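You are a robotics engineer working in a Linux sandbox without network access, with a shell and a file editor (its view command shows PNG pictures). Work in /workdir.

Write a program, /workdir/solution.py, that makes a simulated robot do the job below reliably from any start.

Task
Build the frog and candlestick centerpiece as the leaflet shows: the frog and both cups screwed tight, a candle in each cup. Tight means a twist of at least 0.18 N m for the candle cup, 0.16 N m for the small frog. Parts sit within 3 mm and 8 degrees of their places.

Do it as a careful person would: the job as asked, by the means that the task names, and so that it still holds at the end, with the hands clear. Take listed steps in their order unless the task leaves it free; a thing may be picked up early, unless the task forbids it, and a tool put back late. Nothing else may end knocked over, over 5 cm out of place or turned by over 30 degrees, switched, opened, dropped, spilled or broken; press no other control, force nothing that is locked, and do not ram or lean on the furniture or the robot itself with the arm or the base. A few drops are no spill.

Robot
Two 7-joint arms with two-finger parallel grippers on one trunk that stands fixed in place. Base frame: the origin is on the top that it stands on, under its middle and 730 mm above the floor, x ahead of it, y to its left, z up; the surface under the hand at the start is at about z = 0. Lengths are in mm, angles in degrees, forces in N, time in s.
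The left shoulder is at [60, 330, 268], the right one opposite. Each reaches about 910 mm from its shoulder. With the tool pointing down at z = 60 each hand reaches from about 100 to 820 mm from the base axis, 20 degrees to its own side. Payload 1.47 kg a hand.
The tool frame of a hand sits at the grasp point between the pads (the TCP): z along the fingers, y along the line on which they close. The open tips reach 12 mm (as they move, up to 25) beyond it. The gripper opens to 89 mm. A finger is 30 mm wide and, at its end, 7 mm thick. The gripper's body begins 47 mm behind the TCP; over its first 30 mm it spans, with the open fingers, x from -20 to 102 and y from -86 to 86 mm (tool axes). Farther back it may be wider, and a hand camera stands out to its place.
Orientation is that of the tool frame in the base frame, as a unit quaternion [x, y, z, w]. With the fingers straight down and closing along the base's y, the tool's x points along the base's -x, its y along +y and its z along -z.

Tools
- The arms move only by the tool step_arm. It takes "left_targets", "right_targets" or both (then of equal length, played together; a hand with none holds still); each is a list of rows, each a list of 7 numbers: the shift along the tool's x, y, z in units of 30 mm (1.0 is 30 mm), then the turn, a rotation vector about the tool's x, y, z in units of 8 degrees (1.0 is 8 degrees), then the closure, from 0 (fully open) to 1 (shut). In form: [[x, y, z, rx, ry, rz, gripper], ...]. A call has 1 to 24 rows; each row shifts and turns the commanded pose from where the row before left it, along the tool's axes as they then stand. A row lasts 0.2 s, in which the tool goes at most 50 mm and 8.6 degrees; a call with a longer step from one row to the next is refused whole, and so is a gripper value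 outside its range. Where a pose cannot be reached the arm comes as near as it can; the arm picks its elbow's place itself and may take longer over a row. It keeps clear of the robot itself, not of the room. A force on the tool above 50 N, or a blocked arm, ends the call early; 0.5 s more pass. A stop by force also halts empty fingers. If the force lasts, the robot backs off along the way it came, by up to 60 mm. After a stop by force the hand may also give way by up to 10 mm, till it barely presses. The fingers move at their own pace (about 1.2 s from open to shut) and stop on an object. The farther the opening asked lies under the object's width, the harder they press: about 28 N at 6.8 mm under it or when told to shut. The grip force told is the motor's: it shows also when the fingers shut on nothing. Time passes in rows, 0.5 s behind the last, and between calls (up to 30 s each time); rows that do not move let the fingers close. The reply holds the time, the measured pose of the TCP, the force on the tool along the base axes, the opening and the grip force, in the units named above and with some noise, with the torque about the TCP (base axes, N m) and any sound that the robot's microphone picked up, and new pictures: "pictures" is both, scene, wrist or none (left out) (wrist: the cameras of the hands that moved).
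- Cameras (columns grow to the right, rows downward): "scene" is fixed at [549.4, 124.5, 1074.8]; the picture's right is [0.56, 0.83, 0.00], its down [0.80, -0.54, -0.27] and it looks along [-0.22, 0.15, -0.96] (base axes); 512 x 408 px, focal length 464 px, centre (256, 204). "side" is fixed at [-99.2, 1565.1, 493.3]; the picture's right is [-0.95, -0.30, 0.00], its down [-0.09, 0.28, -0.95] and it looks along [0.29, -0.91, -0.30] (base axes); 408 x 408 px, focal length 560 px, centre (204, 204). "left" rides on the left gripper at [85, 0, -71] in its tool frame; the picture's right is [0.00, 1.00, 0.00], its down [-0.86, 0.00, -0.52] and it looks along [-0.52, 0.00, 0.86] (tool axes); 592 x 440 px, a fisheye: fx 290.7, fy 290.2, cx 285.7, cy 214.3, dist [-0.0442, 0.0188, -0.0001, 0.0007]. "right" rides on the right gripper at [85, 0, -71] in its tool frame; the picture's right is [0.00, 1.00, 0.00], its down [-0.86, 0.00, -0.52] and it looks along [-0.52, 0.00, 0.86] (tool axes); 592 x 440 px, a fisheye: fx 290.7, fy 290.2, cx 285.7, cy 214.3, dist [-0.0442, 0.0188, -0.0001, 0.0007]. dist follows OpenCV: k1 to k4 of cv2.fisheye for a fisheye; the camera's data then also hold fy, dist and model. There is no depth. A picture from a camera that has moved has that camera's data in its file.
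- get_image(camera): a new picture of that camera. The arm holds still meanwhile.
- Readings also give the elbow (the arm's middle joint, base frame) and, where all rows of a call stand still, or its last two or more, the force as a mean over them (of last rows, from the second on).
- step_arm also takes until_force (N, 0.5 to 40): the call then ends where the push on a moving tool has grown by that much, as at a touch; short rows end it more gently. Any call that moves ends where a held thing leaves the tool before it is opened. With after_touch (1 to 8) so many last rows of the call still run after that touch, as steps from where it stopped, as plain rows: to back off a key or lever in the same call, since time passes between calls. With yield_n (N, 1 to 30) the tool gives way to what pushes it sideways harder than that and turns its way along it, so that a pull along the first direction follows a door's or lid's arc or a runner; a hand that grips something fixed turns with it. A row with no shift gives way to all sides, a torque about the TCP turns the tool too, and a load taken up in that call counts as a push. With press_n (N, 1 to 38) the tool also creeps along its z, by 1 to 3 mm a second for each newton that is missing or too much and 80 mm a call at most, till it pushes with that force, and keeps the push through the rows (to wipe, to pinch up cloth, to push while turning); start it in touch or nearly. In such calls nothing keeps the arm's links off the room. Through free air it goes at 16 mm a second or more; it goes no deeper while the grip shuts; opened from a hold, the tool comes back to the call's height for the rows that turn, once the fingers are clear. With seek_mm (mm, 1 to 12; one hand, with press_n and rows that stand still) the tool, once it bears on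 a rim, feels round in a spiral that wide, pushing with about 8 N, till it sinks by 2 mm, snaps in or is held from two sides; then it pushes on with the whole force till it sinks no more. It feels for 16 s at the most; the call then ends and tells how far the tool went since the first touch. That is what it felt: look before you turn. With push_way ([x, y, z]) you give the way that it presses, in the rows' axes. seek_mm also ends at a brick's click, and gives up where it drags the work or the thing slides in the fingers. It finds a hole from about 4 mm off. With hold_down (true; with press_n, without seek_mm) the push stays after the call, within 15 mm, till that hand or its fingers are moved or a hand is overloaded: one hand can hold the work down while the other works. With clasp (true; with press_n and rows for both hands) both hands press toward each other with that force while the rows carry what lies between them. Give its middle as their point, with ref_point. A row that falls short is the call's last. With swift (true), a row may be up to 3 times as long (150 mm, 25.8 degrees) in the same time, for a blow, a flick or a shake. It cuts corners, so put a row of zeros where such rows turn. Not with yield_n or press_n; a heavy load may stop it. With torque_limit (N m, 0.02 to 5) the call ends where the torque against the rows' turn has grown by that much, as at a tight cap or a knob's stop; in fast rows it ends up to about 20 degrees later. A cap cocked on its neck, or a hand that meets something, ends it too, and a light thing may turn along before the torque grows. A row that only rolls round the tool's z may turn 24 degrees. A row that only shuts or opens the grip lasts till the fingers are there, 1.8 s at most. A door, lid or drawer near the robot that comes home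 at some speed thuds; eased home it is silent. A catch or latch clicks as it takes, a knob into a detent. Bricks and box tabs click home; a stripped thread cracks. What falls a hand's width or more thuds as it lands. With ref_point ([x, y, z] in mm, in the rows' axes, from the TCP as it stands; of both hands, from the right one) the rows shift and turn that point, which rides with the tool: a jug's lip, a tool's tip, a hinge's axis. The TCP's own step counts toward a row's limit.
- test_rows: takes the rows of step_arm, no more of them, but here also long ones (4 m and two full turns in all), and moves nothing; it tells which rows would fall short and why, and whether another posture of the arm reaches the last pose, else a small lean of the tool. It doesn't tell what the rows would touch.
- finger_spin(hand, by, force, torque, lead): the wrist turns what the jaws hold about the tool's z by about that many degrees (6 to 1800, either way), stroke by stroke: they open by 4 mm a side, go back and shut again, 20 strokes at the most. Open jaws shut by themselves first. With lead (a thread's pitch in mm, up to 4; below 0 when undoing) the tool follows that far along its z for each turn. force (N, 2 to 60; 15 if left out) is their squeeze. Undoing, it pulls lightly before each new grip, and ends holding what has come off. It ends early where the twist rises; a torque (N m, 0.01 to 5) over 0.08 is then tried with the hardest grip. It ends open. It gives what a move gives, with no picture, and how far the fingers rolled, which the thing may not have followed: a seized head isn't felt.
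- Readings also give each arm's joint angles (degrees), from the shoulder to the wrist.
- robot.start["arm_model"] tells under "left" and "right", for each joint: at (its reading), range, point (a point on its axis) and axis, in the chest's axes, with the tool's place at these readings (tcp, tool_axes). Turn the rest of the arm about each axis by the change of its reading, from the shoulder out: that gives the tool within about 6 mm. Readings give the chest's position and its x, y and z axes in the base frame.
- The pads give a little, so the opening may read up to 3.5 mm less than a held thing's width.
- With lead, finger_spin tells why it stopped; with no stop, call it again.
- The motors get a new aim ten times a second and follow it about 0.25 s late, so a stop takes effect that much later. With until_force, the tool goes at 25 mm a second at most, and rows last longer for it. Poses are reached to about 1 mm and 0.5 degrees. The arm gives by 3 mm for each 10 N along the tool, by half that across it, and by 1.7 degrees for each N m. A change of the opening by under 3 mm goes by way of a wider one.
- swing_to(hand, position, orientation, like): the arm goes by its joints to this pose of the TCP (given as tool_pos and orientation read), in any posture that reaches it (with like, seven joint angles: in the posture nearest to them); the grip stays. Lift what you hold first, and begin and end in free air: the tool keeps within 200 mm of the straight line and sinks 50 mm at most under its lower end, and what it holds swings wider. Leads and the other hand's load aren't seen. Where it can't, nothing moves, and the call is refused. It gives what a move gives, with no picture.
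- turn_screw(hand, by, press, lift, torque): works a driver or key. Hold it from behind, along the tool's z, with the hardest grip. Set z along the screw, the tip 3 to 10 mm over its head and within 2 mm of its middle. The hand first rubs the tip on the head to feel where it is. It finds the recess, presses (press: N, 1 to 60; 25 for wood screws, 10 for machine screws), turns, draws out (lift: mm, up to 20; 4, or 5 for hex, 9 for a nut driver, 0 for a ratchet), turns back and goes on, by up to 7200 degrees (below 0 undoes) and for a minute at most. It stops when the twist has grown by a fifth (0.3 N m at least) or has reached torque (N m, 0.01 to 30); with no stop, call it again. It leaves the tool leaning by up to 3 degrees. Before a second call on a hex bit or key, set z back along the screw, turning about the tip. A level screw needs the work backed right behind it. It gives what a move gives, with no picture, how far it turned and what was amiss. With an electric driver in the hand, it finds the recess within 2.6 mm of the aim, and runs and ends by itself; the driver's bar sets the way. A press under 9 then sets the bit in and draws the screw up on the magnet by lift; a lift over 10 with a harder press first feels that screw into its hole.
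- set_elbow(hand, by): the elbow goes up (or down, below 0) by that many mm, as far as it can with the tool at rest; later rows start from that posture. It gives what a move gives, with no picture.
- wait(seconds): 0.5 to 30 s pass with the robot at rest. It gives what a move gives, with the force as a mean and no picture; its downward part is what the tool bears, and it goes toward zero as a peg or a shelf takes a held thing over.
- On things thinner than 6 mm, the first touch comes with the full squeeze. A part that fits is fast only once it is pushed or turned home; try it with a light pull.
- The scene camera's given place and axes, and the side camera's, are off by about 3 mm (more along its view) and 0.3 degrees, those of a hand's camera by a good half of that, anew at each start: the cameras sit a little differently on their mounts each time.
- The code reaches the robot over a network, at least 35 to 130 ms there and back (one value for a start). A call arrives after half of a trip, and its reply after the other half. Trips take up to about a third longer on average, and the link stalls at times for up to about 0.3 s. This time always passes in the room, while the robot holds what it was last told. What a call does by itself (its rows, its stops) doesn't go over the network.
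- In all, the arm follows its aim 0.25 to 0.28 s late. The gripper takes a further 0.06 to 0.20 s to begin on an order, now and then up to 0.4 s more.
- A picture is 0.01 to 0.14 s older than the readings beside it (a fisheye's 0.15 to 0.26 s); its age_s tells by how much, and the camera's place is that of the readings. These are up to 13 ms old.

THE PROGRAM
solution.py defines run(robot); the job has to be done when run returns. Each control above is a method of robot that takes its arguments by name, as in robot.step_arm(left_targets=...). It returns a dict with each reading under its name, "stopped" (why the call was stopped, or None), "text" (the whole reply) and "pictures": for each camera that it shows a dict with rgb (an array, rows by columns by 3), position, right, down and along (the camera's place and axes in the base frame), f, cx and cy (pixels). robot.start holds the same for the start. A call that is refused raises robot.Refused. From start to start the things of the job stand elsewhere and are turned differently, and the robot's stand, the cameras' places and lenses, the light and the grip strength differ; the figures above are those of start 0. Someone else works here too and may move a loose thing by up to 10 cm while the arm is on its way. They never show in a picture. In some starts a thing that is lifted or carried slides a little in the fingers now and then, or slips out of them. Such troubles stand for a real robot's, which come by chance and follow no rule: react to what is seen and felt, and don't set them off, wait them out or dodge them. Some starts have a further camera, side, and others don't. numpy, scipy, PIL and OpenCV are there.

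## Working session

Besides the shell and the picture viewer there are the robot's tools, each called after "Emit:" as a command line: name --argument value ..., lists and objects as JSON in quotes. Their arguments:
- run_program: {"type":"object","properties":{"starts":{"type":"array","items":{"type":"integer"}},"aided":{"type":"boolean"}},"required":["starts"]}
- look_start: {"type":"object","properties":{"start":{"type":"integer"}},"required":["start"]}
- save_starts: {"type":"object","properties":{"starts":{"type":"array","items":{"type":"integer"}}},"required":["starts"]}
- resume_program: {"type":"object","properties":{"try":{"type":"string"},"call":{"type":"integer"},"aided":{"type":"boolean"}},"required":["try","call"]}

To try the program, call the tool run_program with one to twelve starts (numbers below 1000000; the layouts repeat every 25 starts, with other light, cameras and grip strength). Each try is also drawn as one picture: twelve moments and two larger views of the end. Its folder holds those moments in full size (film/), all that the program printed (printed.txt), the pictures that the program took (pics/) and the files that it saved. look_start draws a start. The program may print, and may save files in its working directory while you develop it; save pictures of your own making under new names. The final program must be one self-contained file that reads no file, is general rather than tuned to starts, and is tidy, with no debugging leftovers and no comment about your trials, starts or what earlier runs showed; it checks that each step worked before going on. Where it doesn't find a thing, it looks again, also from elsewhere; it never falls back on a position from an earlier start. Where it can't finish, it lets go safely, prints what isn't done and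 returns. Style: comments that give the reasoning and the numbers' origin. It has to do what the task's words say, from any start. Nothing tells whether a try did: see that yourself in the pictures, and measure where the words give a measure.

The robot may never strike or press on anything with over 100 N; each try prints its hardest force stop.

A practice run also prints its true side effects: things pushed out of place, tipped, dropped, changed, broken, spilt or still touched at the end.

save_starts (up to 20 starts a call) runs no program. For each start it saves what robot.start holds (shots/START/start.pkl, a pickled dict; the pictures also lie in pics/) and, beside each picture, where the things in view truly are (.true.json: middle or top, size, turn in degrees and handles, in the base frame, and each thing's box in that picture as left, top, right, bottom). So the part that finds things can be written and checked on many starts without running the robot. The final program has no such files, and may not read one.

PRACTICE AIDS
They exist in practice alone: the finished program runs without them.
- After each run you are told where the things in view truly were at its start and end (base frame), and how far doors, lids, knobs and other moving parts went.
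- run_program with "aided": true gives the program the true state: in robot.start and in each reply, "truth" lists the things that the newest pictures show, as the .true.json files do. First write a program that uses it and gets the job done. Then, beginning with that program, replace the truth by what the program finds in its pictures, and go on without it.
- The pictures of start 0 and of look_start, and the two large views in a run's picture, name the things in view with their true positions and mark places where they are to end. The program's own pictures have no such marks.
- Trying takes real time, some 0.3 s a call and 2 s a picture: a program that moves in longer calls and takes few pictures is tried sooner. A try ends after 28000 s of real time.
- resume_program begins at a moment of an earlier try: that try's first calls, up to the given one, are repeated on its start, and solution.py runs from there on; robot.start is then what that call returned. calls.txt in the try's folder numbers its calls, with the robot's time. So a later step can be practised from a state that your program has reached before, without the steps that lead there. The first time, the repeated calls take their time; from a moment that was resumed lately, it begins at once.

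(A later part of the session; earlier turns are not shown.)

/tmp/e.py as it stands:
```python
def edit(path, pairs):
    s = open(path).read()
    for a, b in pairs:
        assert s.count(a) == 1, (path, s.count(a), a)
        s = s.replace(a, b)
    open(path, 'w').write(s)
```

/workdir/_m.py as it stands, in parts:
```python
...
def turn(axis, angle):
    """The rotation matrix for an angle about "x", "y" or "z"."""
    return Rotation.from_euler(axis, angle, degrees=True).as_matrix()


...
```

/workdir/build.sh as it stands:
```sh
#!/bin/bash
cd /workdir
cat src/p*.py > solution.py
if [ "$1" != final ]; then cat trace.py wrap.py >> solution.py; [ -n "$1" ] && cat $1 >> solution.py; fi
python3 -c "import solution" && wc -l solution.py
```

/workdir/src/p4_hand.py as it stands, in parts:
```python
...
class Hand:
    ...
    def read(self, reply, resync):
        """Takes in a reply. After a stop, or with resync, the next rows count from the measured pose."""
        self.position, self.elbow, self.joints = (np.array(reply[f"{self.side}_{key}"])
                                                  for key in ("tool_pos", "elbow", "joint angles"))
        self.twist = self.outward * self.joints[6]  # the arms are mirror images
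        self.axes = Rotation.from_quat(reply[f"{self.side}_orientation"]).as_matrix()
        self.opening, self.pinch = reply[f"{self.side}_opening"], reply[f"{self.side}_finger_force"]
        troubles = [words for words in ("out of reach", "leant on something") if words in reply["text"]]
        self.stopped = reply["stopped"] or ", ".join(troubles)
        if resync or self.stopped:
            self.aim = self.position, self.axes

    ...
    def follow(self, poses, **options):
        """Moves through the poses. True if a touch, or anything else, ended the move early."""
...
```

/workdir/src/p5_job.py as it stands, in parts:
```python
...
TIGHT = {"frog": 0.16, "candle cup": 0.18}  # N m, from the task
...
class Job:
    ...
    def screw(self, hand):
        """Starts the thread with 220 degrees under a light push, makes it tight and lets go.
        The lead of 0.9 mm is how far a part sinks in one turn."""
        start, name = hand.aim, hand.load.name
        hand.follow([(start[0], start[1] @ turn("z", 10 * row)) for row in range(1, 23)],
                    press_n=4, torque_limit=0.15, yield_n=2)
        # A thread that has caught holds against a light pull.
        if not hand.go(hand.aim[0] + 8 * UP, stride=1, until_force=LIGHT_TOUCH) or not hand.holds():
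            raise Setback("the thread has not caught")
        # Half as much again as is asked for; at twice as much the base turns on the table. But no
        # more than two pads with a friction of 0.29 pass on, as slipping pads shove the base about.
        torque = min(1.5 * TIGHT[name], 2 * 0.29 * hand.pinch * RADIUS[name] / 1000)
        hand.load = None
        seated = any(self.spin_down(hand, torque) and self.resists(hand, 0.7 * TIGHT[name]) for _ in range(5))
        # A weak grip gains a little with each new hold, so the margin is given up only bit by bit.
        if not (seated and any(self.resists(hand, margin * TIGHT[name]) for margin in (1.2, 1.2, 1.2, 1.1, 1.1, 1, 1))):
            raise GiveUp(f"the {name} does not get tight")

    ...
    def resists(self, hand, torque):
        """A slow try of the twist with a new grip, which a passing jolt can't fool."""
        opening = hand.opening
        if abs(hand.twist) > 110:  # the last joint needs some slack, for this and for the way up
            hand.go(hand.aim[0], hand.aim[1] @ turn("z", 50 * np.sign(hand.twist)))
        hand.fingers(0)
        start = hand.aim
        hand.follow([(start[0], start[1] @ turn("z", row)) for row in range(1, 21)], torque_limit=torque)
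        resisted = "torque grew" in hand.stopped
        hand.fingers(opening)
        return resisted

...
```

```bash
cd /workdir && cat > /tmp/e1.py <<'EOF'
import sys; sys.path.insert(0,'/tmp')
from e import edit
edit('src/p4_hand.py', [
('''        self.opening, self.pinch = reply[f"{self.side}_opening"], reply[f"{self.side}_finger_force"]
''','''        self.opening, self.pinch, self.torque = (reply[f"{self.side}_{key}"]
                                                 for key in ("opening", "finger_force", "torque"))
''')])
edit('src/p5_job.py', [
('''        if not (seated and any(self.resists(hand, margin * TIGHT[name]) for margin in (1.2, 1.2, 1.2, 1.1, 1.1, 1, 1))):
''','''        if not (seated and any(self.resists(hand, margin * TIGHT[name]) for margin in (1.4, 1.3, 1.2, 1.2, 1.1, 1, 1))):
'''),
('''        start = hand.aim
        hand.follow([(start[0], start[1] @ turn("z", row)) for row in range(1, 21)], torque_limit=torque)
''','''        # The limit counts from the twist at the start, and closing jaws may have left one the other way.
        start, limit = hand.aim, torque - min(hand.torque[2], 0)
        hand.follow([(start[0], start[1] @ turn("z", row)) for row in range(1, 21)], torque_limit=limit)
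''')])
EOF
python3 /tmp/e1.py; ./build.sh; grep -n "def screw" -A48 src/p5_job.py; awk 'length>120' src/*.py
```

```text
1822 solution.py
500:    def screw(self, hand):
501-        """Starts the thread with 220 degrees under a light push, makes it tight and lets go.
502-        The lead of 0.9 mm is how far a part sinks in one turn."""
503-        start, name = hand.aim, hand.load.name
504-        hand.follow([(start[0], start[1] @ turn("z", 10 * row)) for row in range(1, 23)],
505-                    press_n=4, torque_limit=0.15, yield_n=2)
506-        # A thread that has caught holds against a light pull.
507-        if not hand.go(hand.aim[0] + 8 * UP, stride=1, until_force=LIGHT_TOUCH) or not hand.holds():
508-            raise Setback("the thread has not caught")
509-        # Half as much again as is asked for; at twice as much the base turns on the table. But no
510-        # more than two pads with a friction of 0.29 pass on, as slipping pads shove the base about.
511-        torque = min(1.5 * TIGHT[name], 2 * 0.29 * hand.pinch * RADIUS[name] / 1000)
512-        hand.load = None
513-        seated = any(self.spin_down(hand, torque) and self.resists(hand, 0.7 * TIGHT[name]) for _ in range(5))
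514-        # A weak grip gains a little with each new hold, so the margin is given up only bit by bit.
515-        if not (seated and any(self.resists(hand, margin * TIGHT[name]) for margin in (1.4, 1.3, 1.2, 1.2, 1.1, 1, 1))):
516-            raise GiveUp(f"the {name} does not get tight")
517-
518-    def spin_down(self, hand, torque):
519-        """Turns the part on, stroke by stroke. True if that ended at this twist."""
520-        hand.read(self.robot.finger_spin(hand=hand.side, by=1800, force=15, torque=torque, lead=0.9), resync=True)
521-        hand.open_to(hand.opening)
522-        return "torque asked for" in hand.stopped
523-
524-    def resists(self, hand, torque):
525-        """A slow try of the twist with a new grip, which a passing jolt can't fool."""
526-        opening = hand.opening
527-        if abs(hand.twist) > 110:  # the last joint needs some slack, for this and for the way up
528-            hand.go(hand.aim[0], hand.aim[1] @ turn("z", 50 * np.sign(hand.twist)))
529-        hand.fingers(0)
530-        # The limit counts from the twist at the start, and closing jaws may have left one the other way.
531-        start, limit = hand.aim, torque - min(hand.torque[2], 0)
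532-        hand.follow([(start[0], start[1] @ turn("z", row)) for row in range(1, 21)], torque_limit=limit)
533-        resisted = "torque grew" in hand.stopped
534-        hand.fingers(opening)
535-        return resisted
536-
537-    def fit(self, hand, ways, rod):
538-        """Puts the load on its rod. True if it then holds there by its thread, or is seen there."""
539-        name = hand.load.name
540-        with self.visit(ways) as way:
541-            self.line_up(hand, rod, way.goal[1])
542-            entered = self.enter(hand, self.table.base.top(rod))
543-            if not hand.holds() or not (entered or name in SCREWED):
544-                raise Setback(f"the {name} did not go on")
545-            if name in SCREWED:
546-                self.screw(hand)
547-            else:
548-                self.slide_home(hand, rod)
```

```bash
cd /workdir && for s in 53 57; do grep -n "has slipped" -B14 -A22 runs/040_start$s/log.txt | grep -v "step n=[0-9]* \[" | cut -c1-230; echo; done
```

```text
403- 341  591.7   = locate pic70 Part(spool spindle [ 432.2 -124. ] 0.81) -> True
404- 342  594.9     r step n=2 until_force=3 [ 431.6 -125.5   31.8] F [-0.4 -0.5  0.2] T-0.02 op 44.1 0.0 q [-4 -1] 
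405- 343  595.7     r step n=1 until_force=6 [ 433.5 -124.7   28.2] F [ 0.3 -0.2  0. ] T-0.01 op 44.1 0.1 q [-4 -1] 
406- 344  596.5     r step n=1 until_force=6 [ 432.4 -124.1   27.1] F [ 0.  -0.2 -0.2] T0.03 op 44.1 0.1 q [-4 -1] 
407- 345  597.2     r step n=1 until_force=6 [ 432.6 -124.1   26.6] F [ 0.  -1.1  0.1] T-0.02 op 44.1 0.1 q [-4 -1] 
408- 346  597.2   = still_there pic71 Part(spool spindle [ 432.7 -124.3] 0.81) -> True
410- 347  598.8   mounts [-1.24 -0.28  1.57 -0.19 -0.2   0.  ] [-0.45 -1.96 -0.3   0.02 -0.11  0.02]
415: 351  602.9 PRINT the spool spindle has slipped
416- 351  602.9 >> look_for spool spindle 
421- 358  616.0   = find_stray <<run_path>.Table object at 0x7f8dd3e49e80> (pic72, pic73, pic74) spool spindle [ 432.5 -124.3   30.4] -> Part(spool spindle [413.7 -48.7] 1.22)
422- 358  616.0 >> pick spool spindle tall 
423- 359  616.0   = choose [54] -> Way(15.0 right goal [413.7 -48.7  26.1] yaw 39 lean 0)
426- 362  625.7   = locate pic75 Part(spool spindle [413.7 -48.7] 1.22) -> True
427- 363  629.0     r step n=2 until_force=3 [408.8 -53.9  26.4] F [ 0.6 -0.9  0.4] T0.00 op 44.0 0.0 q [-6 -3] 
428- 364  629.7     r step n=1 until_force=6 [411.8 -49.7  25.3] F [-1.  -0.6  0. ] T-0.04 op 44.0 0.1 q [-6 -3] 
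429- 365  630.5     r step n=1 until_force=6 [413.  -49.3  26.7] F [-0.6  0.3  0.3] T0.01 op 44.0 0.1 q [-6 -3] 
430- 366  631.3     r step n=1 until_force=6 [413.8 -50.1  25.1] F [-0.4  0.   0.5] T0.01 op 44.0 0.0 q [-6 -3] 
431- 367  632.0     r step n=1 until_force=6 [413.3 -48.2  26.6] F [ 0.1 -0.2 -0.2] T-0.02 op 44.0 0.2 q [-6 -2] 
432- 368  632.0   = still_there pic76 Part(spool spindle [414.1 -49.2] 1.22) -> True
434- 369  633.5   mounts [-1.24 -0.27  1.59 -0.19 -0.2   0.  ] [-0.38 -1.91 -0.23  0.03 -0.12  0.02]

283- 249  489.3     l step n=1 until_force=6 [277.3 -21.9  27.5] F [-0.6  0.1 -0.5] T-0.02 op 48.1 0.1 q [31 12] 
284- 250  490.1     l step n=1 until_force=6 [279.  -22.   27.6] F [-0.6  0.1  0.9] T0.00 op 48.1 0.2 q [31 11] 
285- 251  490.9     l step n=1 until_force=6 [277.3 -22.2  27.3] F [-0.7 -0.3  0.1] T0.00 op 48.1 0.0 q [31 12] 
286- 252  490.9   = still_there pic56 Part(ball bead [278.2 -22. ] 0.82) -> True
288- 253  492.4   mounts [ 0.88  0.23 -0.79 -0.01 -0.19  0.22] [ 1.26  0.98 -5.02 -0.1  -0.21 -0.04]
292- 256  496.0 >> fit left[ball bead [ 0.  -0.  27.6] 0.0] [27] tall 
293- 257  496.0   = choose [27] -> Way(15.0 left goal [346.8 359.7 136.5] yaw 6 lean 0)
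295- 258  498.5 PRINT ball bead: stopped in row 9 (left hand): the held thing left the tool; the commanded pose is now the measured one
297: 259  499.3 PRINT the ball bead has slipped
298- 259  499.3 >> look_for ball bead 
302- 265  511.1   = find_stray <<run_path>.Table object at 0x7f97668a1fd0> (pic57, pic58, pic59) ball bead [376.3 235.6 268.7] -> Part(ball bead [ 366.6 -128.5] 1.01)
303- 265  511.1 >> pick ball bead tall 
304- 266  511.1   = choose [613] -> Way(15.0 left goal [ 366.6 -128.5   27.4] yaw -56 lean 0)
306- 268  522.4     l set_ by=400 [ 366.4 -128.9  270.1] F [ 1.4  0.6 -0.1] T-0.04 op 47.3 0.1 q [46 10] ['left hand out of reach, approached as far as the arm can: row 1']
308- 270  525.2     l set_ by=400 [ 365.7 -130.    93. ] F [ 0.7  0.1 -0.1] T0.01 op 47.3 0.1 q [29 12] ['left hand out of reach, approached as far as the arm can: row 1']
309- 271  525.2   = locate pic60 Part(ball bead [ 366.6 -128.5] 1.01) -> True
310- 272  528.3     l step n=2 until_force=3 [ 365.5 -126.2   32.6] F [ 0.4 -0.4  0.1] T0.00 op 47.3 0.0 q [26 14] 
311- 273  529.2     l step n=1 until_force=6 [ 365.1 -126.2   28.3] F [ 0.4  0.4 -0.1] T-0.01 op 47.3 0.0 q [26 15] 
312- 274  530.0     l step n=1 until_force=6 [ 366.  -125.1   27.8] F [-0.4  0.8  0.3] T0.03 op 47.3 0.1 q [26 15] 
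313- 275  530.0   = still_there pic61 Part(ball bead [ 365.9 -125.6] 1.01) -> True
315- 276  531.5   mounts [ 1.    0.31 -0.68  0.   -0.21  0.22] [ 1.26  0.99 -5.   -0.1  -0.21 -0.04]
319- 279  535.1 >> fit left[ball bead [-0.2  0.  28.4] 0.0] [27] tall 
```

```bash
cd /workdir && cat > /tmp/e1.py <<'EOF'
import sys; sys.path.insert(0,'/tmp')
from e import edit
edit('src/p5_job.py', [
('''        # Half as much again as is asked for; at twice as much the base turns on the table. But no
        # more than two pads with a friction of 0.29 pass on, as slipping pads shove the base about.
''','''        # Half as much again as is asked for; at twice as much the base turns on the table. A weak grip
        # asks only what its two pads can pass on (friction 0.29, measured), as slipping shoves the base about.
''')])
EOF
python3 /tmp/e1.py; ./build.sh; awk 'length>120' src/*.py
```

```text
1822 solution.py
```

Emit:
run_program --starts '[58,59,60,61,62,63,64,65,66,67,68,69]' --aided true

```text
start 58: the program ran to its end; ended at 1369 s after 701 calls; force stops 0; side effects: none; picture: runs/041_start58/film.png
truly, at the start (base frame, mm): three-rod base middle [343.0, -138.0, 90.0], turned -90.0 degrees; round foot middle [119.0, 199.0, 9.0], turned -124.0 degrees; ball bead middle [261.0, -444.0, 15.0], turned -134.0 degrees; vase spindle middle [204.0, -141.0, 26.0], turned -119.0 degrees; spacer ring middle [356.0, 118.0, 5.0], turned 81.0 degrees; spool spindle middle [234.0, 62.0, 15.0], turned 37.0 degrees; drip pan middle [236.0, -247.0, 6.0], turned -1.0 degrees; finial foot middle [199.0, -349.0, 9.0], turned -40.0 degrees; tapered stem middle [269.0, 168.0, 11.0], turned -133.0 degrees; finial collar middle [605.0, 144.0, 5.0], turned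 -152.0 degrees; finial ball middle [463.0, -481.0, 25.0], turned 13.0 degrees; round foot middle [72.0, -453.0, 9.0], turned 153.0 degrees; vase spindle middle [435.0, -6.0, 26.0], turned 165.0 degrees; ball bead middle [166.0, -59.0, 15.0], turned 107.0 degrees; drip pan middle [95.0, 53.0, 6.0], turned 142.0 degrees; short candle middle [347.0, -416.0, 44.0], turned 26.0 degrees
truly, at the end (base frame, mm): three-rod base middle [341.0, -138.0, 90.0], turned -89.0 degrees; round foot middle [340.0, -33.0, 31.0], turned -101.0 degrees; ball bead middle [343.0, -243.0, 106.0], turned -87.0 degrees; vase spindle middle [340.0, -33.0, 95.0], turned -99.0 degrees; spacer ring middle [339.0, -34.0, 125.0], turned 86.0 degrees; spool spindle middle [340.0, -33.0, 145.0], turned 42.0 degrees; drip pan middle [339.0, -32.0, 165.0], turned -30.0 degrees; finial foot middle [341.0, -138.0, 30.0], turned -2.0 degrees; tapered stem middle [341.0, -137.0, 50.0], turned -164.0 degrees; finial collar middle [341.0, -137.0, 66.0], turned 103.0 degrees; finial ball middle [341.0, -138.0, 96.0], turned 69.0 degrees; round foot middle [343.0, -243.0, 31.0], turned -121.0 degrees; vase spindle middle [342.0, -243.0, 66.0], turned 144.0 degrees; ball bead middle [340.0, -33.0, 54.0], turned 135.0 degrees; drip pan middle [343.0, -243.0, 126.0], turned 95.0 degrees; short candle middle [342.0, -243.0, 189.0], turned 60.0 degrees
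t=605 spacer ring: the spacer ring is not where it was
t=1369 Done.

start 59: the program ran to its end; ended at 1328 s after 683 calls; force stops 0; side effects: none; picture: runs/041_start59/film.png
truly, at the start (base frame, mm): three-rod base middle [355.0, 2.0, 90.0], turned -85.0 degrees; round foot middle [142.0, 171.0, 9.0], turned -47.0 degrees; ball bead middle [474.0, -361.0, 15.0], turned -2.0 degrees; vase spindle middle [355.0, 211.0, 26.0], turned 25.0 degrees; spacer ring middle [65.0, 132.0, 5.0], turned -64.0 degrees; spool spindle middle [213.0, 138.0, 15.0], turned -163.0 degrees; drip pan middle [317.0, -361.0, 6.0], turned 31.0 degrees; finial foot middle [177.0, -380.0, 9.0], turned -108.0 degrees; tapered stem middle [210.0, 378.0, 11.0], turned -157.0 degrees; finial collar middle [192.0, 261.0, 5.0], turned -13.0 degrees; finial ball middle [45.0, -433.0, 25.0], turned 31.0 degrees; round foot middle [246.0, -125.0, 9.0], turned 23.0 degrees; vase spindle middle [321.0, -191.0, 26.0], turned 121.0 degrees; ball bead middle [104.0, -87.0, 15.0], turned -18.0 degrees; drip pan middle [96.0, 51.0, 6.0], turned -128.0 degrees; short candle middle [473.0, -299.0, 44.0], turned -33.0 degrees
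truly, at the end (base frame, mm): three-rod base middle [353.0, -2.0, 90.0], turned -85.0 degrees; round foot middle [360.0, -107.0, 31.0], turned -45.0 degrees; ball bead middle [362.0, -107.0, 106.0], turned 79.0 degrees; vase spindle middle [344.0, 103.0, 95.0], turned 26.0 degrees; spacer ring middle [344.0, 103.0, 125.0], turned 23.0 degrees; spool spindle middle [345.0, 102.0, 145.0], turned -179.0 degrees; drip pan middle [345.0, 102.0, 165.0], turned 93.0 degrees; finial foot middle [352.0, -2.0, 30.0], turned -34.0 degrees; tapered stem middle [352.0, -1.0, 50.0], turned 144.0 degrees; finial collar middle [354.0, -2.0, 66.0], turned -34.0 degrees; finial ball middle [353.0, -2.0, 96.0], turned 150.0 degrees; round foot middle [344.0, 103.0, 31.0], turned 30.0 degrees; vase spindle middle [362.0, -106.0, 66.0], turned 152.0 degrees; ball bead middle [344.0, 102.0, 54.0], turned -29.0 degrees; drip pan middle [361.0, -108.0, 126.0], turned -156.0 degrees; short candle middle [361.0, -107.0, 189.0], turned 0.0 degrees
t=263 finial ball: the finial ball is not where it was
t=1328 Done.

start 60: the program ran to its end; ended at 1421 s after 732 calls; force stops 0; side effects: none; picture: runs/041_start60/film.png
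truly, at the start (base frame, mm): three-rod base middle [339.0, -132.0, 90.0], turned -92.0 degrees; round foot middle [154.0, 160.0, 9.0], turned 64.0 degrees; ball bead middle [518.0, -561.0, 15.0], turned -119.0 degrees; vase spindle middle [237.0, -10.0, 26.0], turned -120.0 degrees; spacer ring middle [197.0, -169.0, 5.0], turned 29.0 degrees; spool spindle middle [425.0, -172.0, 15.0], turned -91.0 degrees; drip pan middle [228.0, -417.0, 6.0], turned -70.0 degrees; finial foot middle [187.0, -273.0, 9.0], turned 72.0 degrees; tapered stem middle [251.0, -86.0, 11.0], turned 81.0 degrees; finial collar middle [430.0, 170.0, 5.0], turned -62.0 degrees; finial ball middle [412.0, -448.0, 25.0], turned 82.0 degrees; round foot middle [84.0, -454.0, 9.0], turned -121.0 degrees; vase spindle middle [447.0, -265.0, 26.0], turned 39.0 degrees; ball bead middle [322.0, 192.0, 15.0], turned -44.0 degrees; drip pan middle [269.0, 110.0, 6.0], turned -5.0 degrees; short candle middle [297.0, -327.0, 44.0], turned -93.0 degrees
truly, at the end (base frame, mm): three-rod base middle [340.0, -133.0, 90.0], turned -92.0 degrees; round foot middle [343.0, -27.0, 31.0], turned 32.0 degrees; ball bead middle [336.0, -238.0, 106.0], turned -75.0 degrees; vase spindle middle [344.0, -29.0, 95.0], turned -136.0 degrees; spacer ring middle [344.0, -27.0, 125.0], turned 25.0 degrees; spool spindle middle [344.0, -28.0, 145.0], turned -68.0 degrees; drip pan middle [336.0, -237.0, 126.0], turned -16.0 degrees; finial foot middle [339.0, -133.0, 30.0], turned 43.0 degrees; tapered stem middle [339.0, -133.0, 50.0], turned 113.0 degrees; finial collar middle [341.0, -133.0, 66.0], turned -81.0 degrees; finial ball middle [341.0, -133.0, 96.0], turned 137.0 degrees; round foot middle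 [336.0, -239.0, 31.0], turned -12.0 degrees; vase spindle middle [336.0, -238.0, 66.0], turned 17.0 degrees; ball bead middle [344.0, -28.0, 54.0], turned -50.0 degrees; drip pan middle [344.0, -28.0, 165.0], turned -24.0 degrees; short candle middle [336.0, -238.0, 189.0], turned -75.0 degrees
t=277 frog: the frog does not sit right in the grip
t=502 round foot: the fingers did not get round the part
t=521 round foot: the round foot is not where it was
t=1421 Done.

start 61: the program ran to its end; ended at 1343 s after 715 calls; force stops 0; side effects: none; picture: runs/041_start61/film.png
truly, at the start (base frame, mm): three-rod base middle [348.0, -315.0, 90.0], turned -89.0 degrees; round foot middle [144.0, -254.0, 9.0], turned 27.0 degrees; ball bead middle [172.0, -431.0, 15.0], turned 147.0 degrees; vase spindle middle [327.0, -112.0, 26.0], turned 136.0 degrees; spacer ring middle [176.0, -503.0, 5.0], turned -66.0 degrees; spool spindle middle [210.0, -127.0, 15.0], turned 109.0 degrees; drip pan middle [372.0, -619.0, 6.0], turned -9.0 degrees; finial foot middle [88.0, -485.0, 9.0], turned -12.0 degrees; tapered stem middle [110.0, -10.0, 11.0], turned -158.0 degrees; finial collar middle [235.0, -191.0, 5.0], turned -120.0 degrees; finial ball middle [457.0, -671.0, 25.0], turned -43.0 degrees; round foot middle [267.0, -632.0, 9.0], turned -88.0 degrees; vase spindle middle [179.0, -699.0, 26.0], turned 155.0 degrees; ball bead middle [437.0, -368.0, 15.0], turned -151.0 degrees; drip pan middle [247.0, -457.0, 6.0], turned -177.0 degrees; short candle middle [66.0, -752.0, 44.0], turned 9.0 degrees
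truly, at the end (base frame, mm): three-rod base middle [346.0, -314.0, 90.0], turned -89.0 degrees; round foot middle [347.0, -420.0, 31.0], turned -28.0 degrees; ball bead middle [347.0, -419.0, 106.0], turned 3.0 degrees; vase spindle middle [348.0, -419.0, 66.0], turned 88.0 degrees; spacer ring middle [344.0, -210.0, 125.0], turned 13.0 degrees; spool spindle middle [345.0, -210.0, 145.0], turned 79.0 degrees; drip pan middle [345.0, -209.0, 165.0], turned 56.0 degrees; finial foot middle [346.0, -314.0, 30.0], turned 71.0 degrees; tapered stem middle [346.0, -315.0, 50.0], turned -158.0 degrees; finial collar middle [346.0, -314.0, 66.0], turned -165.0 degrees; finial ball middle [346.0, -315.0, 96.0], turned -1.0 degrees; round foot middle [345.0, -210.0, 31.0], turned -13.0 degrees; vase spindle middle [344.0, -209.0, 95.0], turned -109.0 degrees; ball bead middle [344.0, -210.0, 54.0], turned -113.0 degrees; drip pan middle [347.0, -420.0, 126.0], turned -161.0 degrees; short candle middle [344.0, -210.0, 228.0], turned 121.0 degrees
t=784 ball bead: stopped in row 4 (right hand): the held thing left the tool; the commanded pose is now the measured one
t=785 the ball bead has slipped
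t=1343 Done.

start 62: the program ran to its end; ended at 413 s after 246 calls; force stops 0; side effects: none; picture: runs/041_start62/film.png
truly, at the start (base frame, mm): three-rod base middle [305.0, -178.0, 90.0], turned -88.0 degrees; round foot middle [112.0, -144.0, 9.0], turned 64.0 degrees; ball bead middle [397.0, -258.0, 15.0], turned 175.0 degrees; vase spindle middle [434.0, 56.0, 26.0], turned 13.0 degrees; spacer ring middle [275.0, 37.0, 5.0], turned -8.0 degrees; spool spindle middle [504.0, 81.0, 15.0], turned 37.0 degrees; drip pan middle [60.0, -546.0, 6.0], turned -165.0 degrees; finial foot middle [280.0, -560.0, 9.0], turned -9.0 degrees; tapered stem middle [58.0, 70.0, 11.0], turned 32.0 degrees; finial collar middle [182.0, -58.0, 5.0], turned 179.0 degrees; finial ball middle [511.0, -553.0, 25.0], turned -64.0 degrees; round foot middle [199.0, -225.0, 9.0], turned 134.0 degrees; vase spindle middle [381.0, -560.0, 26.0], turned -67.0 degrees; ball bead middle [405.0, -92.0, 15.0], turned -178.0 degrees; drip pan middle [171.0, -377.0, 6.0], turned 77.0 degrees; short candle middle [485.0, -667.0, 44.0], turned 105.0 degrees
truly, at the end (base frame, mm): three-rod base middle [305.0, -178.0, 90.0], turned -88.0 degrees; round foot middle [112.0, -146.0, 9.0], turned 64.0 degrees; ball bead middle [397.0, -258.0, 15.0], turned 175.0 degrees; vase spindle middle [434.0, 56.0, 26.0], turned 13.0 degrees; spacer ring middle [275.0, 37.0, 5.0], turned -8.0 degrees; spool spindle middle [504.0, 81.0, 15.0], turned 37.0 degrees; drip pan middle [60.0, -546.0, 6.0], turned -165.0 degrees; finial foot middle [305.0, -177.0, 31.0], turned 80.0 degrees; tapered stem middle [305.0, -178.0, 50.0], turned -2.0 degrees; finial collar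 middle [306.0, -177.0, 66.0], turned 153.0 degrees; finial ball middle [304.0, -177.0, 96.0], turned -3.0 degrees; round foot middle [199.0, -225.0, 9.0], turned 134.0 degrees; vase spindle middle [381.0, -560.0, 26.0], turned -67.0 degrees; ball bead middle [405.0, -92.0, 15.0], turned -178.0 degrees; drip pan middle [171.0, -377.0, 6.0], turned 77.0 degrees; short candle middle [485.0, -667.0, 44.0], turned 105.0 degrees
t=276 frog: the frog is not between the fingers
t=282 frog: the frog is not where it was
t=314 frog: the frog does not sit right in the grip
t=405 Stopped: GiveUp('the frog does not get tight')
t=413 Not done: frog on the middle rod, round foot on the tall rod, ball bead on the tall rod, vase spindle on the tall rod, spacer ring on the tall rod, spool spindle on the tall rod, drip pan on the tall rod, round foot on the short rod, vase spindle on the short rod, ball bead on the short rod, drip pan on the short rod, candle cup on the tall rod, candle cup on the short rod, candle on the short rod, candle on the tall rod

start 63: the program ran to its end; ended at 1234 s after 656 calls; force stops 0; side effects: none; picture: runs/041_start63/film.png
truly, at the start (base frame, mm): three-rod base middle [361.0, 116.0, 90.0], turned -95.0 degrees; round foot middle [120.0, 208.0, 9.0], turned 50.0 degrees; ball bead middle [462.0, -245.0, 15.0], turned 123.0 degrees; vase spindle middle [247.0, 231.0, 26.0], turned -31.0 degrees; spacer ring middle [481.0, 82.0, 5.0], turned 177.0 degrees; spool spindle middle [358.0, 306.0, 15.0], turned 39.0 degrees; drip pan middle [310.0, -140.0, 6.0], turned 149.0 degrees; finial foot middle [213.0, -169.0, 9.0], turned -84.0 degrees; tapered stem middle [454.0, 323.0, 11.0], turned -48.0 degrees; finial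 collar middle [319.0, 445.0, 5.0], turned -122.0 degrees; finial ball middle [489.0, -146.0, 25.0], turned 52.0 degrees; round foot middle [80.0, -228.0, 9.0], turned -106.0 degrees; vase spindle middle [259.0, 139.0, 26.0], turned -7.0 degrees; ball bead middle [240.0, 372.0, 15.0], turned 171.0 degrees; drip pan middle [60.0, -98.0, 6.0], turned -103.0 degrees; short candle middle [191.0, -277.0, 44.0], turned 150.0 degrees
truly, at the end (base frame, mm): three-rod base middle [357.0, 118.0, 90.0], turned -95.0 degrees; round foot middle [368.0, 223.0, 31.0], turned 68.0 degrees; ball bead middle [367.0, 222.0, 54.0], turned 160.0 degrees; vase spindle middle [367.0, 223.0, 95.0], turned -25.0 degrees; spacer ring middle [368.0, 222.0, 125.0], turned -42.0 degrees; spool spindle middle [368.0, 222.0, 145.0], turned -46.0 degrees; drip pan middle [368.0, 222.0, 165.0], turned -168.0 degrees; finial foot middle [358.0, 118.0, 30.0], turned -73.0 degrees; tapered stem middle [358.0, 118.0, 50.0], turned -84.0 degrees; finial collar middle [358.0, 117.0, 66.0], turned 178.0 degrees; finial ball middle [357.0, 118.0, 96.0], turned 65.0 degrees; round foot middle [348.0, 13.0, 31.0], turned 159.0 degrees; vase spindle middle [349.0, 13.0, 66.0], turned -37.0 degrees; ball bead middle [348.0, 13.0, 106.0], turned 109.0 degrees; drip pan middle [348.0, 13.0, 126.0], turned -102.0 degrees; short candle middle [367.0, 222.0, 228.0], turned 88.0 degrees
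t=1234 Done.

start 64: the program ran to its end; ended at 1365 s after 681 calls; force stops 0; side effects: none; picture: runs/041_start64/film.png
truly, at the start (base frame, mm): three-rod base middle [361.0, 68.0, 90.0], turned -80.0 degrees; round foot middle [517.0, 393.0, 9.0], turned -154.0 degrees; ball bead middle [452.0, -133.0, 15.0], turned 67.0 degrees; vase spindle middle [222.0, 347.0, 26.0], turned 104.0 degrees; spacer ring middle [186.0, 275.0, 5.0], turned 64.0 degrees; spool spindle middle [406.0, 266.0, 15.0], turned 172.0 degrees; drip pan middle [180.0, -148.0, 6.0], turned -56.0 degrees; finial foot middle [186.0, -34.0, 9.0], turned 2.0 degrees; tapered stem middle [177.0, 185.0, 11.0], turned 73.0 degrees; finial collar middle [428.0, 342.0, 5.0], turned -47.0 degrees; finial ball middle [541.0, -367.0, 25.0], turned 105.0 degrees; round foot middle [81.0, -207.0, 9.0], turned -22.0 degrees; vase spindle middle [543.0, -208.0, 26.0], turned -132.0 degrees; ball bead middle [329.0, -155.0, 15.0], turned -15.0 degrees; drip pan middle [232.0, -249.0, 6.0], turned 42.0 degrees; short candle middle [372.0, -207.0, 44.0], turned -14.0 degrees
truly, at the end (base frame, mm): three-rod base middle [361.0, 68.0, 90.0], turned -80.0 degrees; round foot middle [342.0, 171.0, 31.0], turned 112.0 degrees; vase spindle middle [378.0, -36.0, 66.0], turned 53.0 degrees; spacer ring middle [343.0, 171.0, 125.0], turned 69.0 degrees; spool spindle middle [342.0, 171.0, 145.0], turned 153.0 degrees; drip pan middle [342.0, 171.0, 165.0], turned -9.0 degrees; finial foot middle [361.0, 67.0, 30.0], turned -2.0 degrees; tapered stem middle [361.0, 68.0, 50.0], turned 82.0 degrees; finial collar middle [361.0, 68.0, 66.0], turned -90.0 degrees; finial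 ball middle [360.0, 68.0, 96.0], turned 162.0 degrees; round foot middle [379.0, -36.0, 31.0], turned -47.0 degrees; vase spindle middle [343.0, 171.0, 95.0], turned -89.0 degrees; ball bead middle [380.0, -36.0, 106.0], turned 17.0 degrees; drip pan middle [380.0, -35.0, 126.0], turned 59.0 degrees; short candle middle [379.0, -36.0, 189.0], turned 7.0 degrees; short candle middle [343.0, 171.0, 228.0], turned 38.0 degrees
t=120 finial foot: the fingers did not get round the part
t=138 finial foot: the finial foot is not where it was
t=355 frog: the frog does not sit right in the grip
t=1365 Done.

start 65: the program ran to its end; ended at 1324 s after 697 calls; force stops 0; side effects: none; picture: runs/041_start65/film.png
truly, at the start (base frame, mm): three-rod base middle [334.0, 263.0, 90.0], turned -89.0 degrees; round foot middle [154.0, 447.0, 9.0], turned 103.0 degrees; ball bead middle [424.0, 159.0, 15.0], turned 92.0 degrees; vase spindle middle [453.0, 264.0, 26.0], turned 160.0 degrees; spacer ring middle [281.0, -64.0, 5.0], turned 32.0 degrees; spool spindle middle [399.0, 460.0, 15.0], turned 29.0 degrees; drip pan middle [477.0, -247.0, 6.0], turned -177.0 degrees; finial foot middle [417.0, 10.0, 9.0], turned 9.0 degrees; tapered stem middle [464.0, 351.0, 11.0], turned -116.0 degrees; finial collar middle [181.0, 258.0, 5.0], turned -42.0 degrees; finial ball middle [185.0, -21.0, 25.0], turned 113.0 degrees; round foot middle [167.0, -176.0, 9.0], turned 136.0 degrees; vase spindle middle [38.0, -116.0, 26.0], turned 100.0 degrees; ball bead middle [220.0, 95.0, 15.0], turned -86.0 degrees; drip pan middle [379.0, -135.0, 6.0], turned -116.0 degrees; short candle middle [285.0, -148.0, 44.0], turned 54.0 degrees
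truly, at the end (base frame, mm): three-rod base middle [329.0, 268.0, 90.0], turned -88.0 degrees; round foot middle [326.0, 373.0, 31.0], turned 56.0 degrees; ball bead middle [332.0, 163.0, 106.0], turned 129.0 degrees; vase spindle middle [326.0, 372.0, 95.0], turned -156.0 degrees; spacer ring middle [327.0, 373.0, 125.0], turned 90.0 degrees; spool spindle middle [327.0, 373.0, 145.0], turned 17.0 degrees; drip pan middle [327.0, 372.0, 165.0], turned -115.0 degrees; finial foot middle [329.0, 267.0, 30.0], turned 33.0 degrees; tapered stem middle [329.0, 268.0, 50.0], turned -141.0 degrees; finial collar middle [330.0, 268.0, 66.0], turned -25.0 degrees; finial ball middle [329.0, 267.0, 96.0], turned 170.0 degrees; round foot middle [333.0, 163.0, 31.0], turned 127.0 degrees; vase spindle middle [332.0, 164.0, 66.0], turned -4.0 degrees; ball bead middle [326.0, 373.0, 54.0], turned -29.0 degrees; drip pan middle [332.0, 162.0, 126.0], turned -86.0 degrees; short candle middle [332.0, 163.0, 189.0], turned 87.0 degrees
t=290 frog: the frog does not sit right in the grip
t=1324 Done.

start 66: the program ran to its end; ended at 1339 s after 694 calls; force stops 0; side effects: none; picture: runs/041_start66/film.png
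truly, at the start (base frame, mm): three-rod base middle [358.0, 119.0, 90.0], turned -86.0 degrees; round foot middle [121.0, 517.0, 9.0], turned 14.0 degrees; ball bead middle [518.0, -260.0, 15.0], turned -176.0 degrees; vase spindle middle [432.0, 421.0, 26.0], turned 125.0 degrees; spacer ring middle [207.0, 144.0, 5.0], turned 119.0 degrees; spool spindle middle [252.0, 348.0, 15.0], turned -89.0 degrees; drip pan middle [360.0, -131.0, 6.0], turned 98.0 degrees; finial foot middle [246.0, 68.0, 9.0], turned 110.0 degrees; tapered stem middle [260.0, 267.0, 11.0], turned -5.0 degrees; finial collar middle [226.0, 468.0, 5.0], turned 169.0 degrees; finial ball middle [149.0, -166.0, 25.0], turned -97.0 degrees; round foot middle [114.0, -27.0, 9.0], turned -170.0 degrees; vase spindle middle [523.0, -109.0, 26.0], turned -48.0 degrees; ball bead middle [398.0, 565.0, 15.0], turned 62.0 degrees; drip pan middle [109.0, 104.0, 6.0], turned -122.0 degrees; short candle middle [388.0, -66.0, 44.0], turned -34.0 degrees
truly, at the end (base frame, mm): three-rod base middle [357.0, 119.0, 90.0], turned -86.0 degrees; round foot middle [351.0, 223.0, 31.0], turned -77.0 degrees; ball bead middle [364.0, 14.0, 106.0], turned -136.0 degrees; vase spindle middle [351.0, 223.0, 95.0], turned 90.0 degrees; spacer ring middle [351.0, 224.0, 125.0], turned 150.0 degrees; spool spindle middle [351.0, 224.0, 145.0], turned -116.0 degrees; drip pan middle [350.0, 224.0, 165.0], turned 134.0 degrees; finial foot middle [357.0, 119.0, 30.0], turned 101.0 degrees; tapered stem middle [358.0, 119.0, 50.0], turned 23.0 degrees; finial collar middle [357.0, 119.0, 66.0], turned 92.0 degrees; finial ball middle [357.0, 120.0, 96.0], turned -102.0 degrees; round foot middle [363.0, 15.0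, 31.0], turned 174.0 degrees; vase spindle middle [364.0, 15.0, 66.0], turned -19.0 degrees; ball bead middle [350.0, 223.0, 54.0], turned 13.0 degrees; drip pan middle [364.0, 14.0, 126.0], turned -137.0 degrees; short candle middle [364.0, 15.0, 189.0], turned -39.0 degrees
t=335 frog: the frog does not sit right in the grip
t=354 frog: the frog does not sit right in the grip
t=1339 Done.

start 67: the program ran to its end; ended at 1340 s after 689 calls; force stops 0; side effects: none; picture: runs/041_start67/film.png
truly, at the start (base frame, mm): three-rod base middle [383.0, -32.0, 90.0], turned 67.0 degrees; round foot middle [119.0, -26.0, 9.0], turned 152.0 degrees; ball bead middle [181.0, -306.0, 15.0], turned -120.0 degrees; vase spindle middle [407.0, 212.0, 26.0], turned -90.0 degrees; spacer ring middle [228.0, -129.0, 5.0], turned -165.0 degrees; spool spindle middle [28.0, 106.0, 15.0], turned 177.0 degrees; drip pan middle [57.0, -146.0, 6.0], turned 152.0 degrees; finial foot middle [149.0, -122.0, 9.0], turned 114.0 degrees; tapered stem middle [234.0, 56.0, 11.0], turned -61.0 degrees; finial collar middle [288.0, 259.0, 5.0], turned 101.0 degrees; finial ball middle [539.0, -346.0, 25.0], turned -17.0 degrees; round foot middle [291.0, -335.0, 9.0], turned -66.0 degrees; vase spindle middle [218.0, -202.0, 26.0], turned 141.0 degrees; ball bead middle [216.0, 271.0, 15.0], turned 58.0 degrees; drip pan middle [460.0, -259.0, 6.0], turned 141.0 degrees; short candle middle [456.0, -390.0, 44.0], turned 139.0 degrees
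truly, at the end (base frame, mm): three-rod base middle [381.0, -31.0, 90.0], turned 68.0 degrees; round foot middle [420.0, 67.0, 31.0], turned 180.0 degrees; ball bead middle [420.0, 67.0, 106.0], turned -83.0 degrees; vase spindle middle [341.0, -129.0, 95.0], turned -132.0 degrees; spacer ring middle [341.0, -128.0, 125.0], turned -153.0 degrees; spool spindle middle [341.0, -128.0, 145.0], turned 169.0 degrees; drip pan middle [421.0, 66.0, 126.0], turned 149.0 degrees; finial foot middle [381.0, -31.0, 30.0], turned 91.0 degrees; tapered stem middle [381.0, -30.0, 50.0], turned -79.0 degrees; finial collar middle [381.0, -31.0, 66.0], turned 76.0 degrees; finial ball middle [381.0, -30.0, 96.0], turned 29.0 degrees; round foot middle [342.0, -128.0, 31.0], turned -46.0 degrees; vase spindle middle [420.0, 66.0, 66.0], turned -171.0 degrees; ball bead middle [341.0, -128.0, 54.0], turned 20.0 degrees; drip pan middle [342.0, -128.0, 165.0], turned -163.0 degrees; short candle middle [420.0, 66.0, 189.0], turned -165.0 degrees
t=460 round foot: the fingers did not get round the part
t=470 round foot: the round foot is not where it was
t=1340 Done.

start 68: the program ran to its end; ended at 633 s after 331 calls; force stops 0; side effects: none; picture: runs/041_start68/film.png
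truly, at the start (base frame, mm): three-rod base middle [384.0, -380.0, 90.0], turned -71.0 degrees; round foot middle [154.0, -265.0, 9.0], turned 156.0 degrees; ball bead middle [251.0, -574.0, 15.0], turned -64.0 degrees; vase spindle middle [312.0, 37.0, 26.0], turned 43.0 degrees; spacer ring middle [214.0, -119.0, 5.0], turned 113.0 degrees; spool spindle middle [185.0, -35.0, 15.0], turned -7.0 degrees; drip pan middle [94.0, -592.0, 6.0], turned 33.0 degrees; finial foot middle [98.0, -434.0, 9.0], turned -99.0 degrees; tapered stem middle [455.0, -133.0, 11.0], turned 64.0 degrees; finial collar middle [115.0, -66.0, 5.0], turned 124.0 degrees; finial ball middle [500.0, -674.0, 25.0], turned -22.0 degrees; round foot middle [352.0, -639.0, 9.0], turned 53.0 degrees; vase spindle middle [389.0, -730.0, 26.0], turned -121.0 degrees; ball bead middle [249.0, -514.0, 15.0], turned 178.0 degrees; drip pan middle [5.0, -645.0, 6.0], turned 17.0 degrees; short candle middle [186.0, -657.0, 44.0], turned 142.0 degrees
truly, at the end (base frame, mm): three-rod base middle [384.0, -380.0, 90.0], turned -71.0 degrees; round foot middle [154.0, -265.0, 9.0], turned 156.0 degrees; ball bead middle [349.0, -281.0, 55.0], turned 1.0 degrees; vase spindle middle [349.0, -281.0, 95.0], turned 0.0 degrees; spacer ring middle [348.0, -364.0, 32.0], turned 136.0 degrees; spool spindle middle [185.0, -35.0, 15.0], turned -7.0 degrees; drip pan middle [94.0, -592.0, 6.0], turned 33.0 degrees; finial foot middle [384.0, -379.0, 30.0], turned -42.0 degrees; tapered stem middle [384.0, -380.0, 50.0], turned 25.0 degrees; finial collar middle [385.0, -381.0, 66.0], turned 116.0 degrees; finial ball middle [384.0, -381.0, 96.0], turned 6.0 degrees; round foot middle [350.0, -281.0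, 31.0], turned 117.0 degrees; vase spindle middle [389.0, -730.0, 26.0], turned -121.0 degrees; ball bead middle [249.0, -514.0, 15.0], turned 178.0 degrees; drip pan middle [5.0, -645.0, 6.0], turned 17.0 degrees; short candle middle [186.0, -657.0, 44.0], turned 142.0 degrees
t=598 spacer ring: stopped in row 6 (right hand): the held thing left the tool; the commanded pose is now the measured one
t=599 the spacer ring has slipped
t=611 spacer ring: no way there
t=611 spacer ring: no way there
t=611 spacer ring: no way there
t=611 spacer ring: no way there
t=611 spacer ring: no way there
t=611 spacer ring: no way there
t=611 spacer ring: no way there
t=611 spacer ring: no way there
t=611 spacer ring: no way there
t=611 spacer ring: no way there
t=611 spacer ring: no way there
t=611 spacer ring: no way there
t=611 spacer ring: no way there
t=611 spacer ring: no way there
t=611 spacer ring: no way there
t=611 spacer ring: no way there
t=611 spacer ring: no way there
t=611 spacer ring: no way there
t=611 spacer ring: no way there
t=611 spacer ring: no way there
t=611 spacer ring: no way there
t=611 spacer ring: no way there
t=611 Stopped: GiveUp('the spacer ring could not be put on the tall rod')
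t=633 Not done: spacer ring on the tall rod, spool spindle on the tall rod, drip pan on the tall rod, round foot on the short rod, vase spindle on the short rod, ball bead on the short rod, drip pan on the short rod, candle cup on the tall rod, candle cup on the short rod, candle on the short rod, candle on the tall rod

start 69: the program ran to its end; ended at 183 s after 109 calls; force stops 0; side effects: none; picture: runs/041_start69/film.png
truly, at the start (base frame, mm): three-rod base middle [330.0, -102.0, 90.0], turned -90.0 degrees; round foot middle [102.0, 104.0, 9.0], turned -21.0 degrees; ball bead middle [569.0, -580.0, 15.0], turned -44.0 degrees; vase spindle middle [384.0, 147.0, 26.0], turned 146.0 degrees; spacer ring middle [210.0, 73.0, 5.0], turned 0.0 degrees; spool spindle middle [316.0, 262.0, 15.0], turned -149.0 degrees; drip pan middle [570.0, -453.0, 6.0], turned -4.0 degrees; finial foot middle [175.0, -370.0, 9.0], turned 17.0 degrees; tapered stem middle [163.0, 6.0, 11.0], turned -66.0 degrees; finial collar middle [171.0, -167.0, 5.0], turned -43.0 degrees; finial ball middle [361.0, -423.0, 25.0], turned 16.0 degrees; round foot middle [311.0, -509.0, 9.0], turned -145.0 degrees; vase spindle middle [433.0, -234.0, 26.0], turned 146.0 degrees; ball bead middle [475.0, 179.0, 15.0], turned -177.0 degrees; drip pan middle [379.0, -315.0, 6.0], turned -162.0 degrees; short candle middle [64.0, -464.0, 44.0], turned -36.0 degrees
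truly, at the end (base frame, mm): three-rod base middle [330.0, -102.0, 90.0], turned -90.0 degrees; round foot middle [102.0, 104.0, 9.0], turned -21.0 degrees; ball bead middle [569.0, -580.0, 15.0], turned -44.0 degrees; vase spindle middle [384.0, 147.0, 26.0], turned 146.0 degrees; spacer ring middle [210.0, 73.0, 5.0], turned 0.0 degrees; spool spindle middle [316.0, 262.0, 15.0], turned -149.0 degrees; drip pan middle [570.0, -453.0, 6.0], turned -4.0 degrees; finial foot middle [112.0, -329.0, 9.0], turned 16.0 degrees; tapered stem middle [163.0, 6.0, 11.0], turned -66.0 degrees; finial collar middle [171.0, -167.0, 5.0], turned -43.0 degrees; finial ball middle [361.0, -423.0, 25.0], turned 16.0 degrees; round foot middle [311.0, -509.0, 9.0], turned -145.0 degrees; vase spindle middle [433.0, -234.0, 26.0], turned 146.0 degrees; ball bead middle [475.0, 179.0, 15.0], turned -177.0 degrees; drip pan middle [379.0, -315.0, 6.0], turned -162.0 degrees; short candle middle [64.0, -464.0, 44.0], turned -36.0 degrees
t=105 finial foot: the finial foot is not where it was
t=177 Stopped: GiveUp('the finial foot was not found')
t=183 Not done: finial foot on the middle rod, tapered stem on the middle rod, finial collar on the middle rod, finial ball on the middle rod, frog on the middle rod, round foot on the tall rod, ball bead on the tall rod, vase spindle on the tall rod, spacer ring on the tall rod, spool spindle on the tall rod, drip pan on the tall rod, round foot on the short rod, vase spindle on the short rod, ball bead on the short rod, drip pan on the short rod, candle cup on the tall rod, candle cup on the short rod, candle on the short rod, candle on the tall rod
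```

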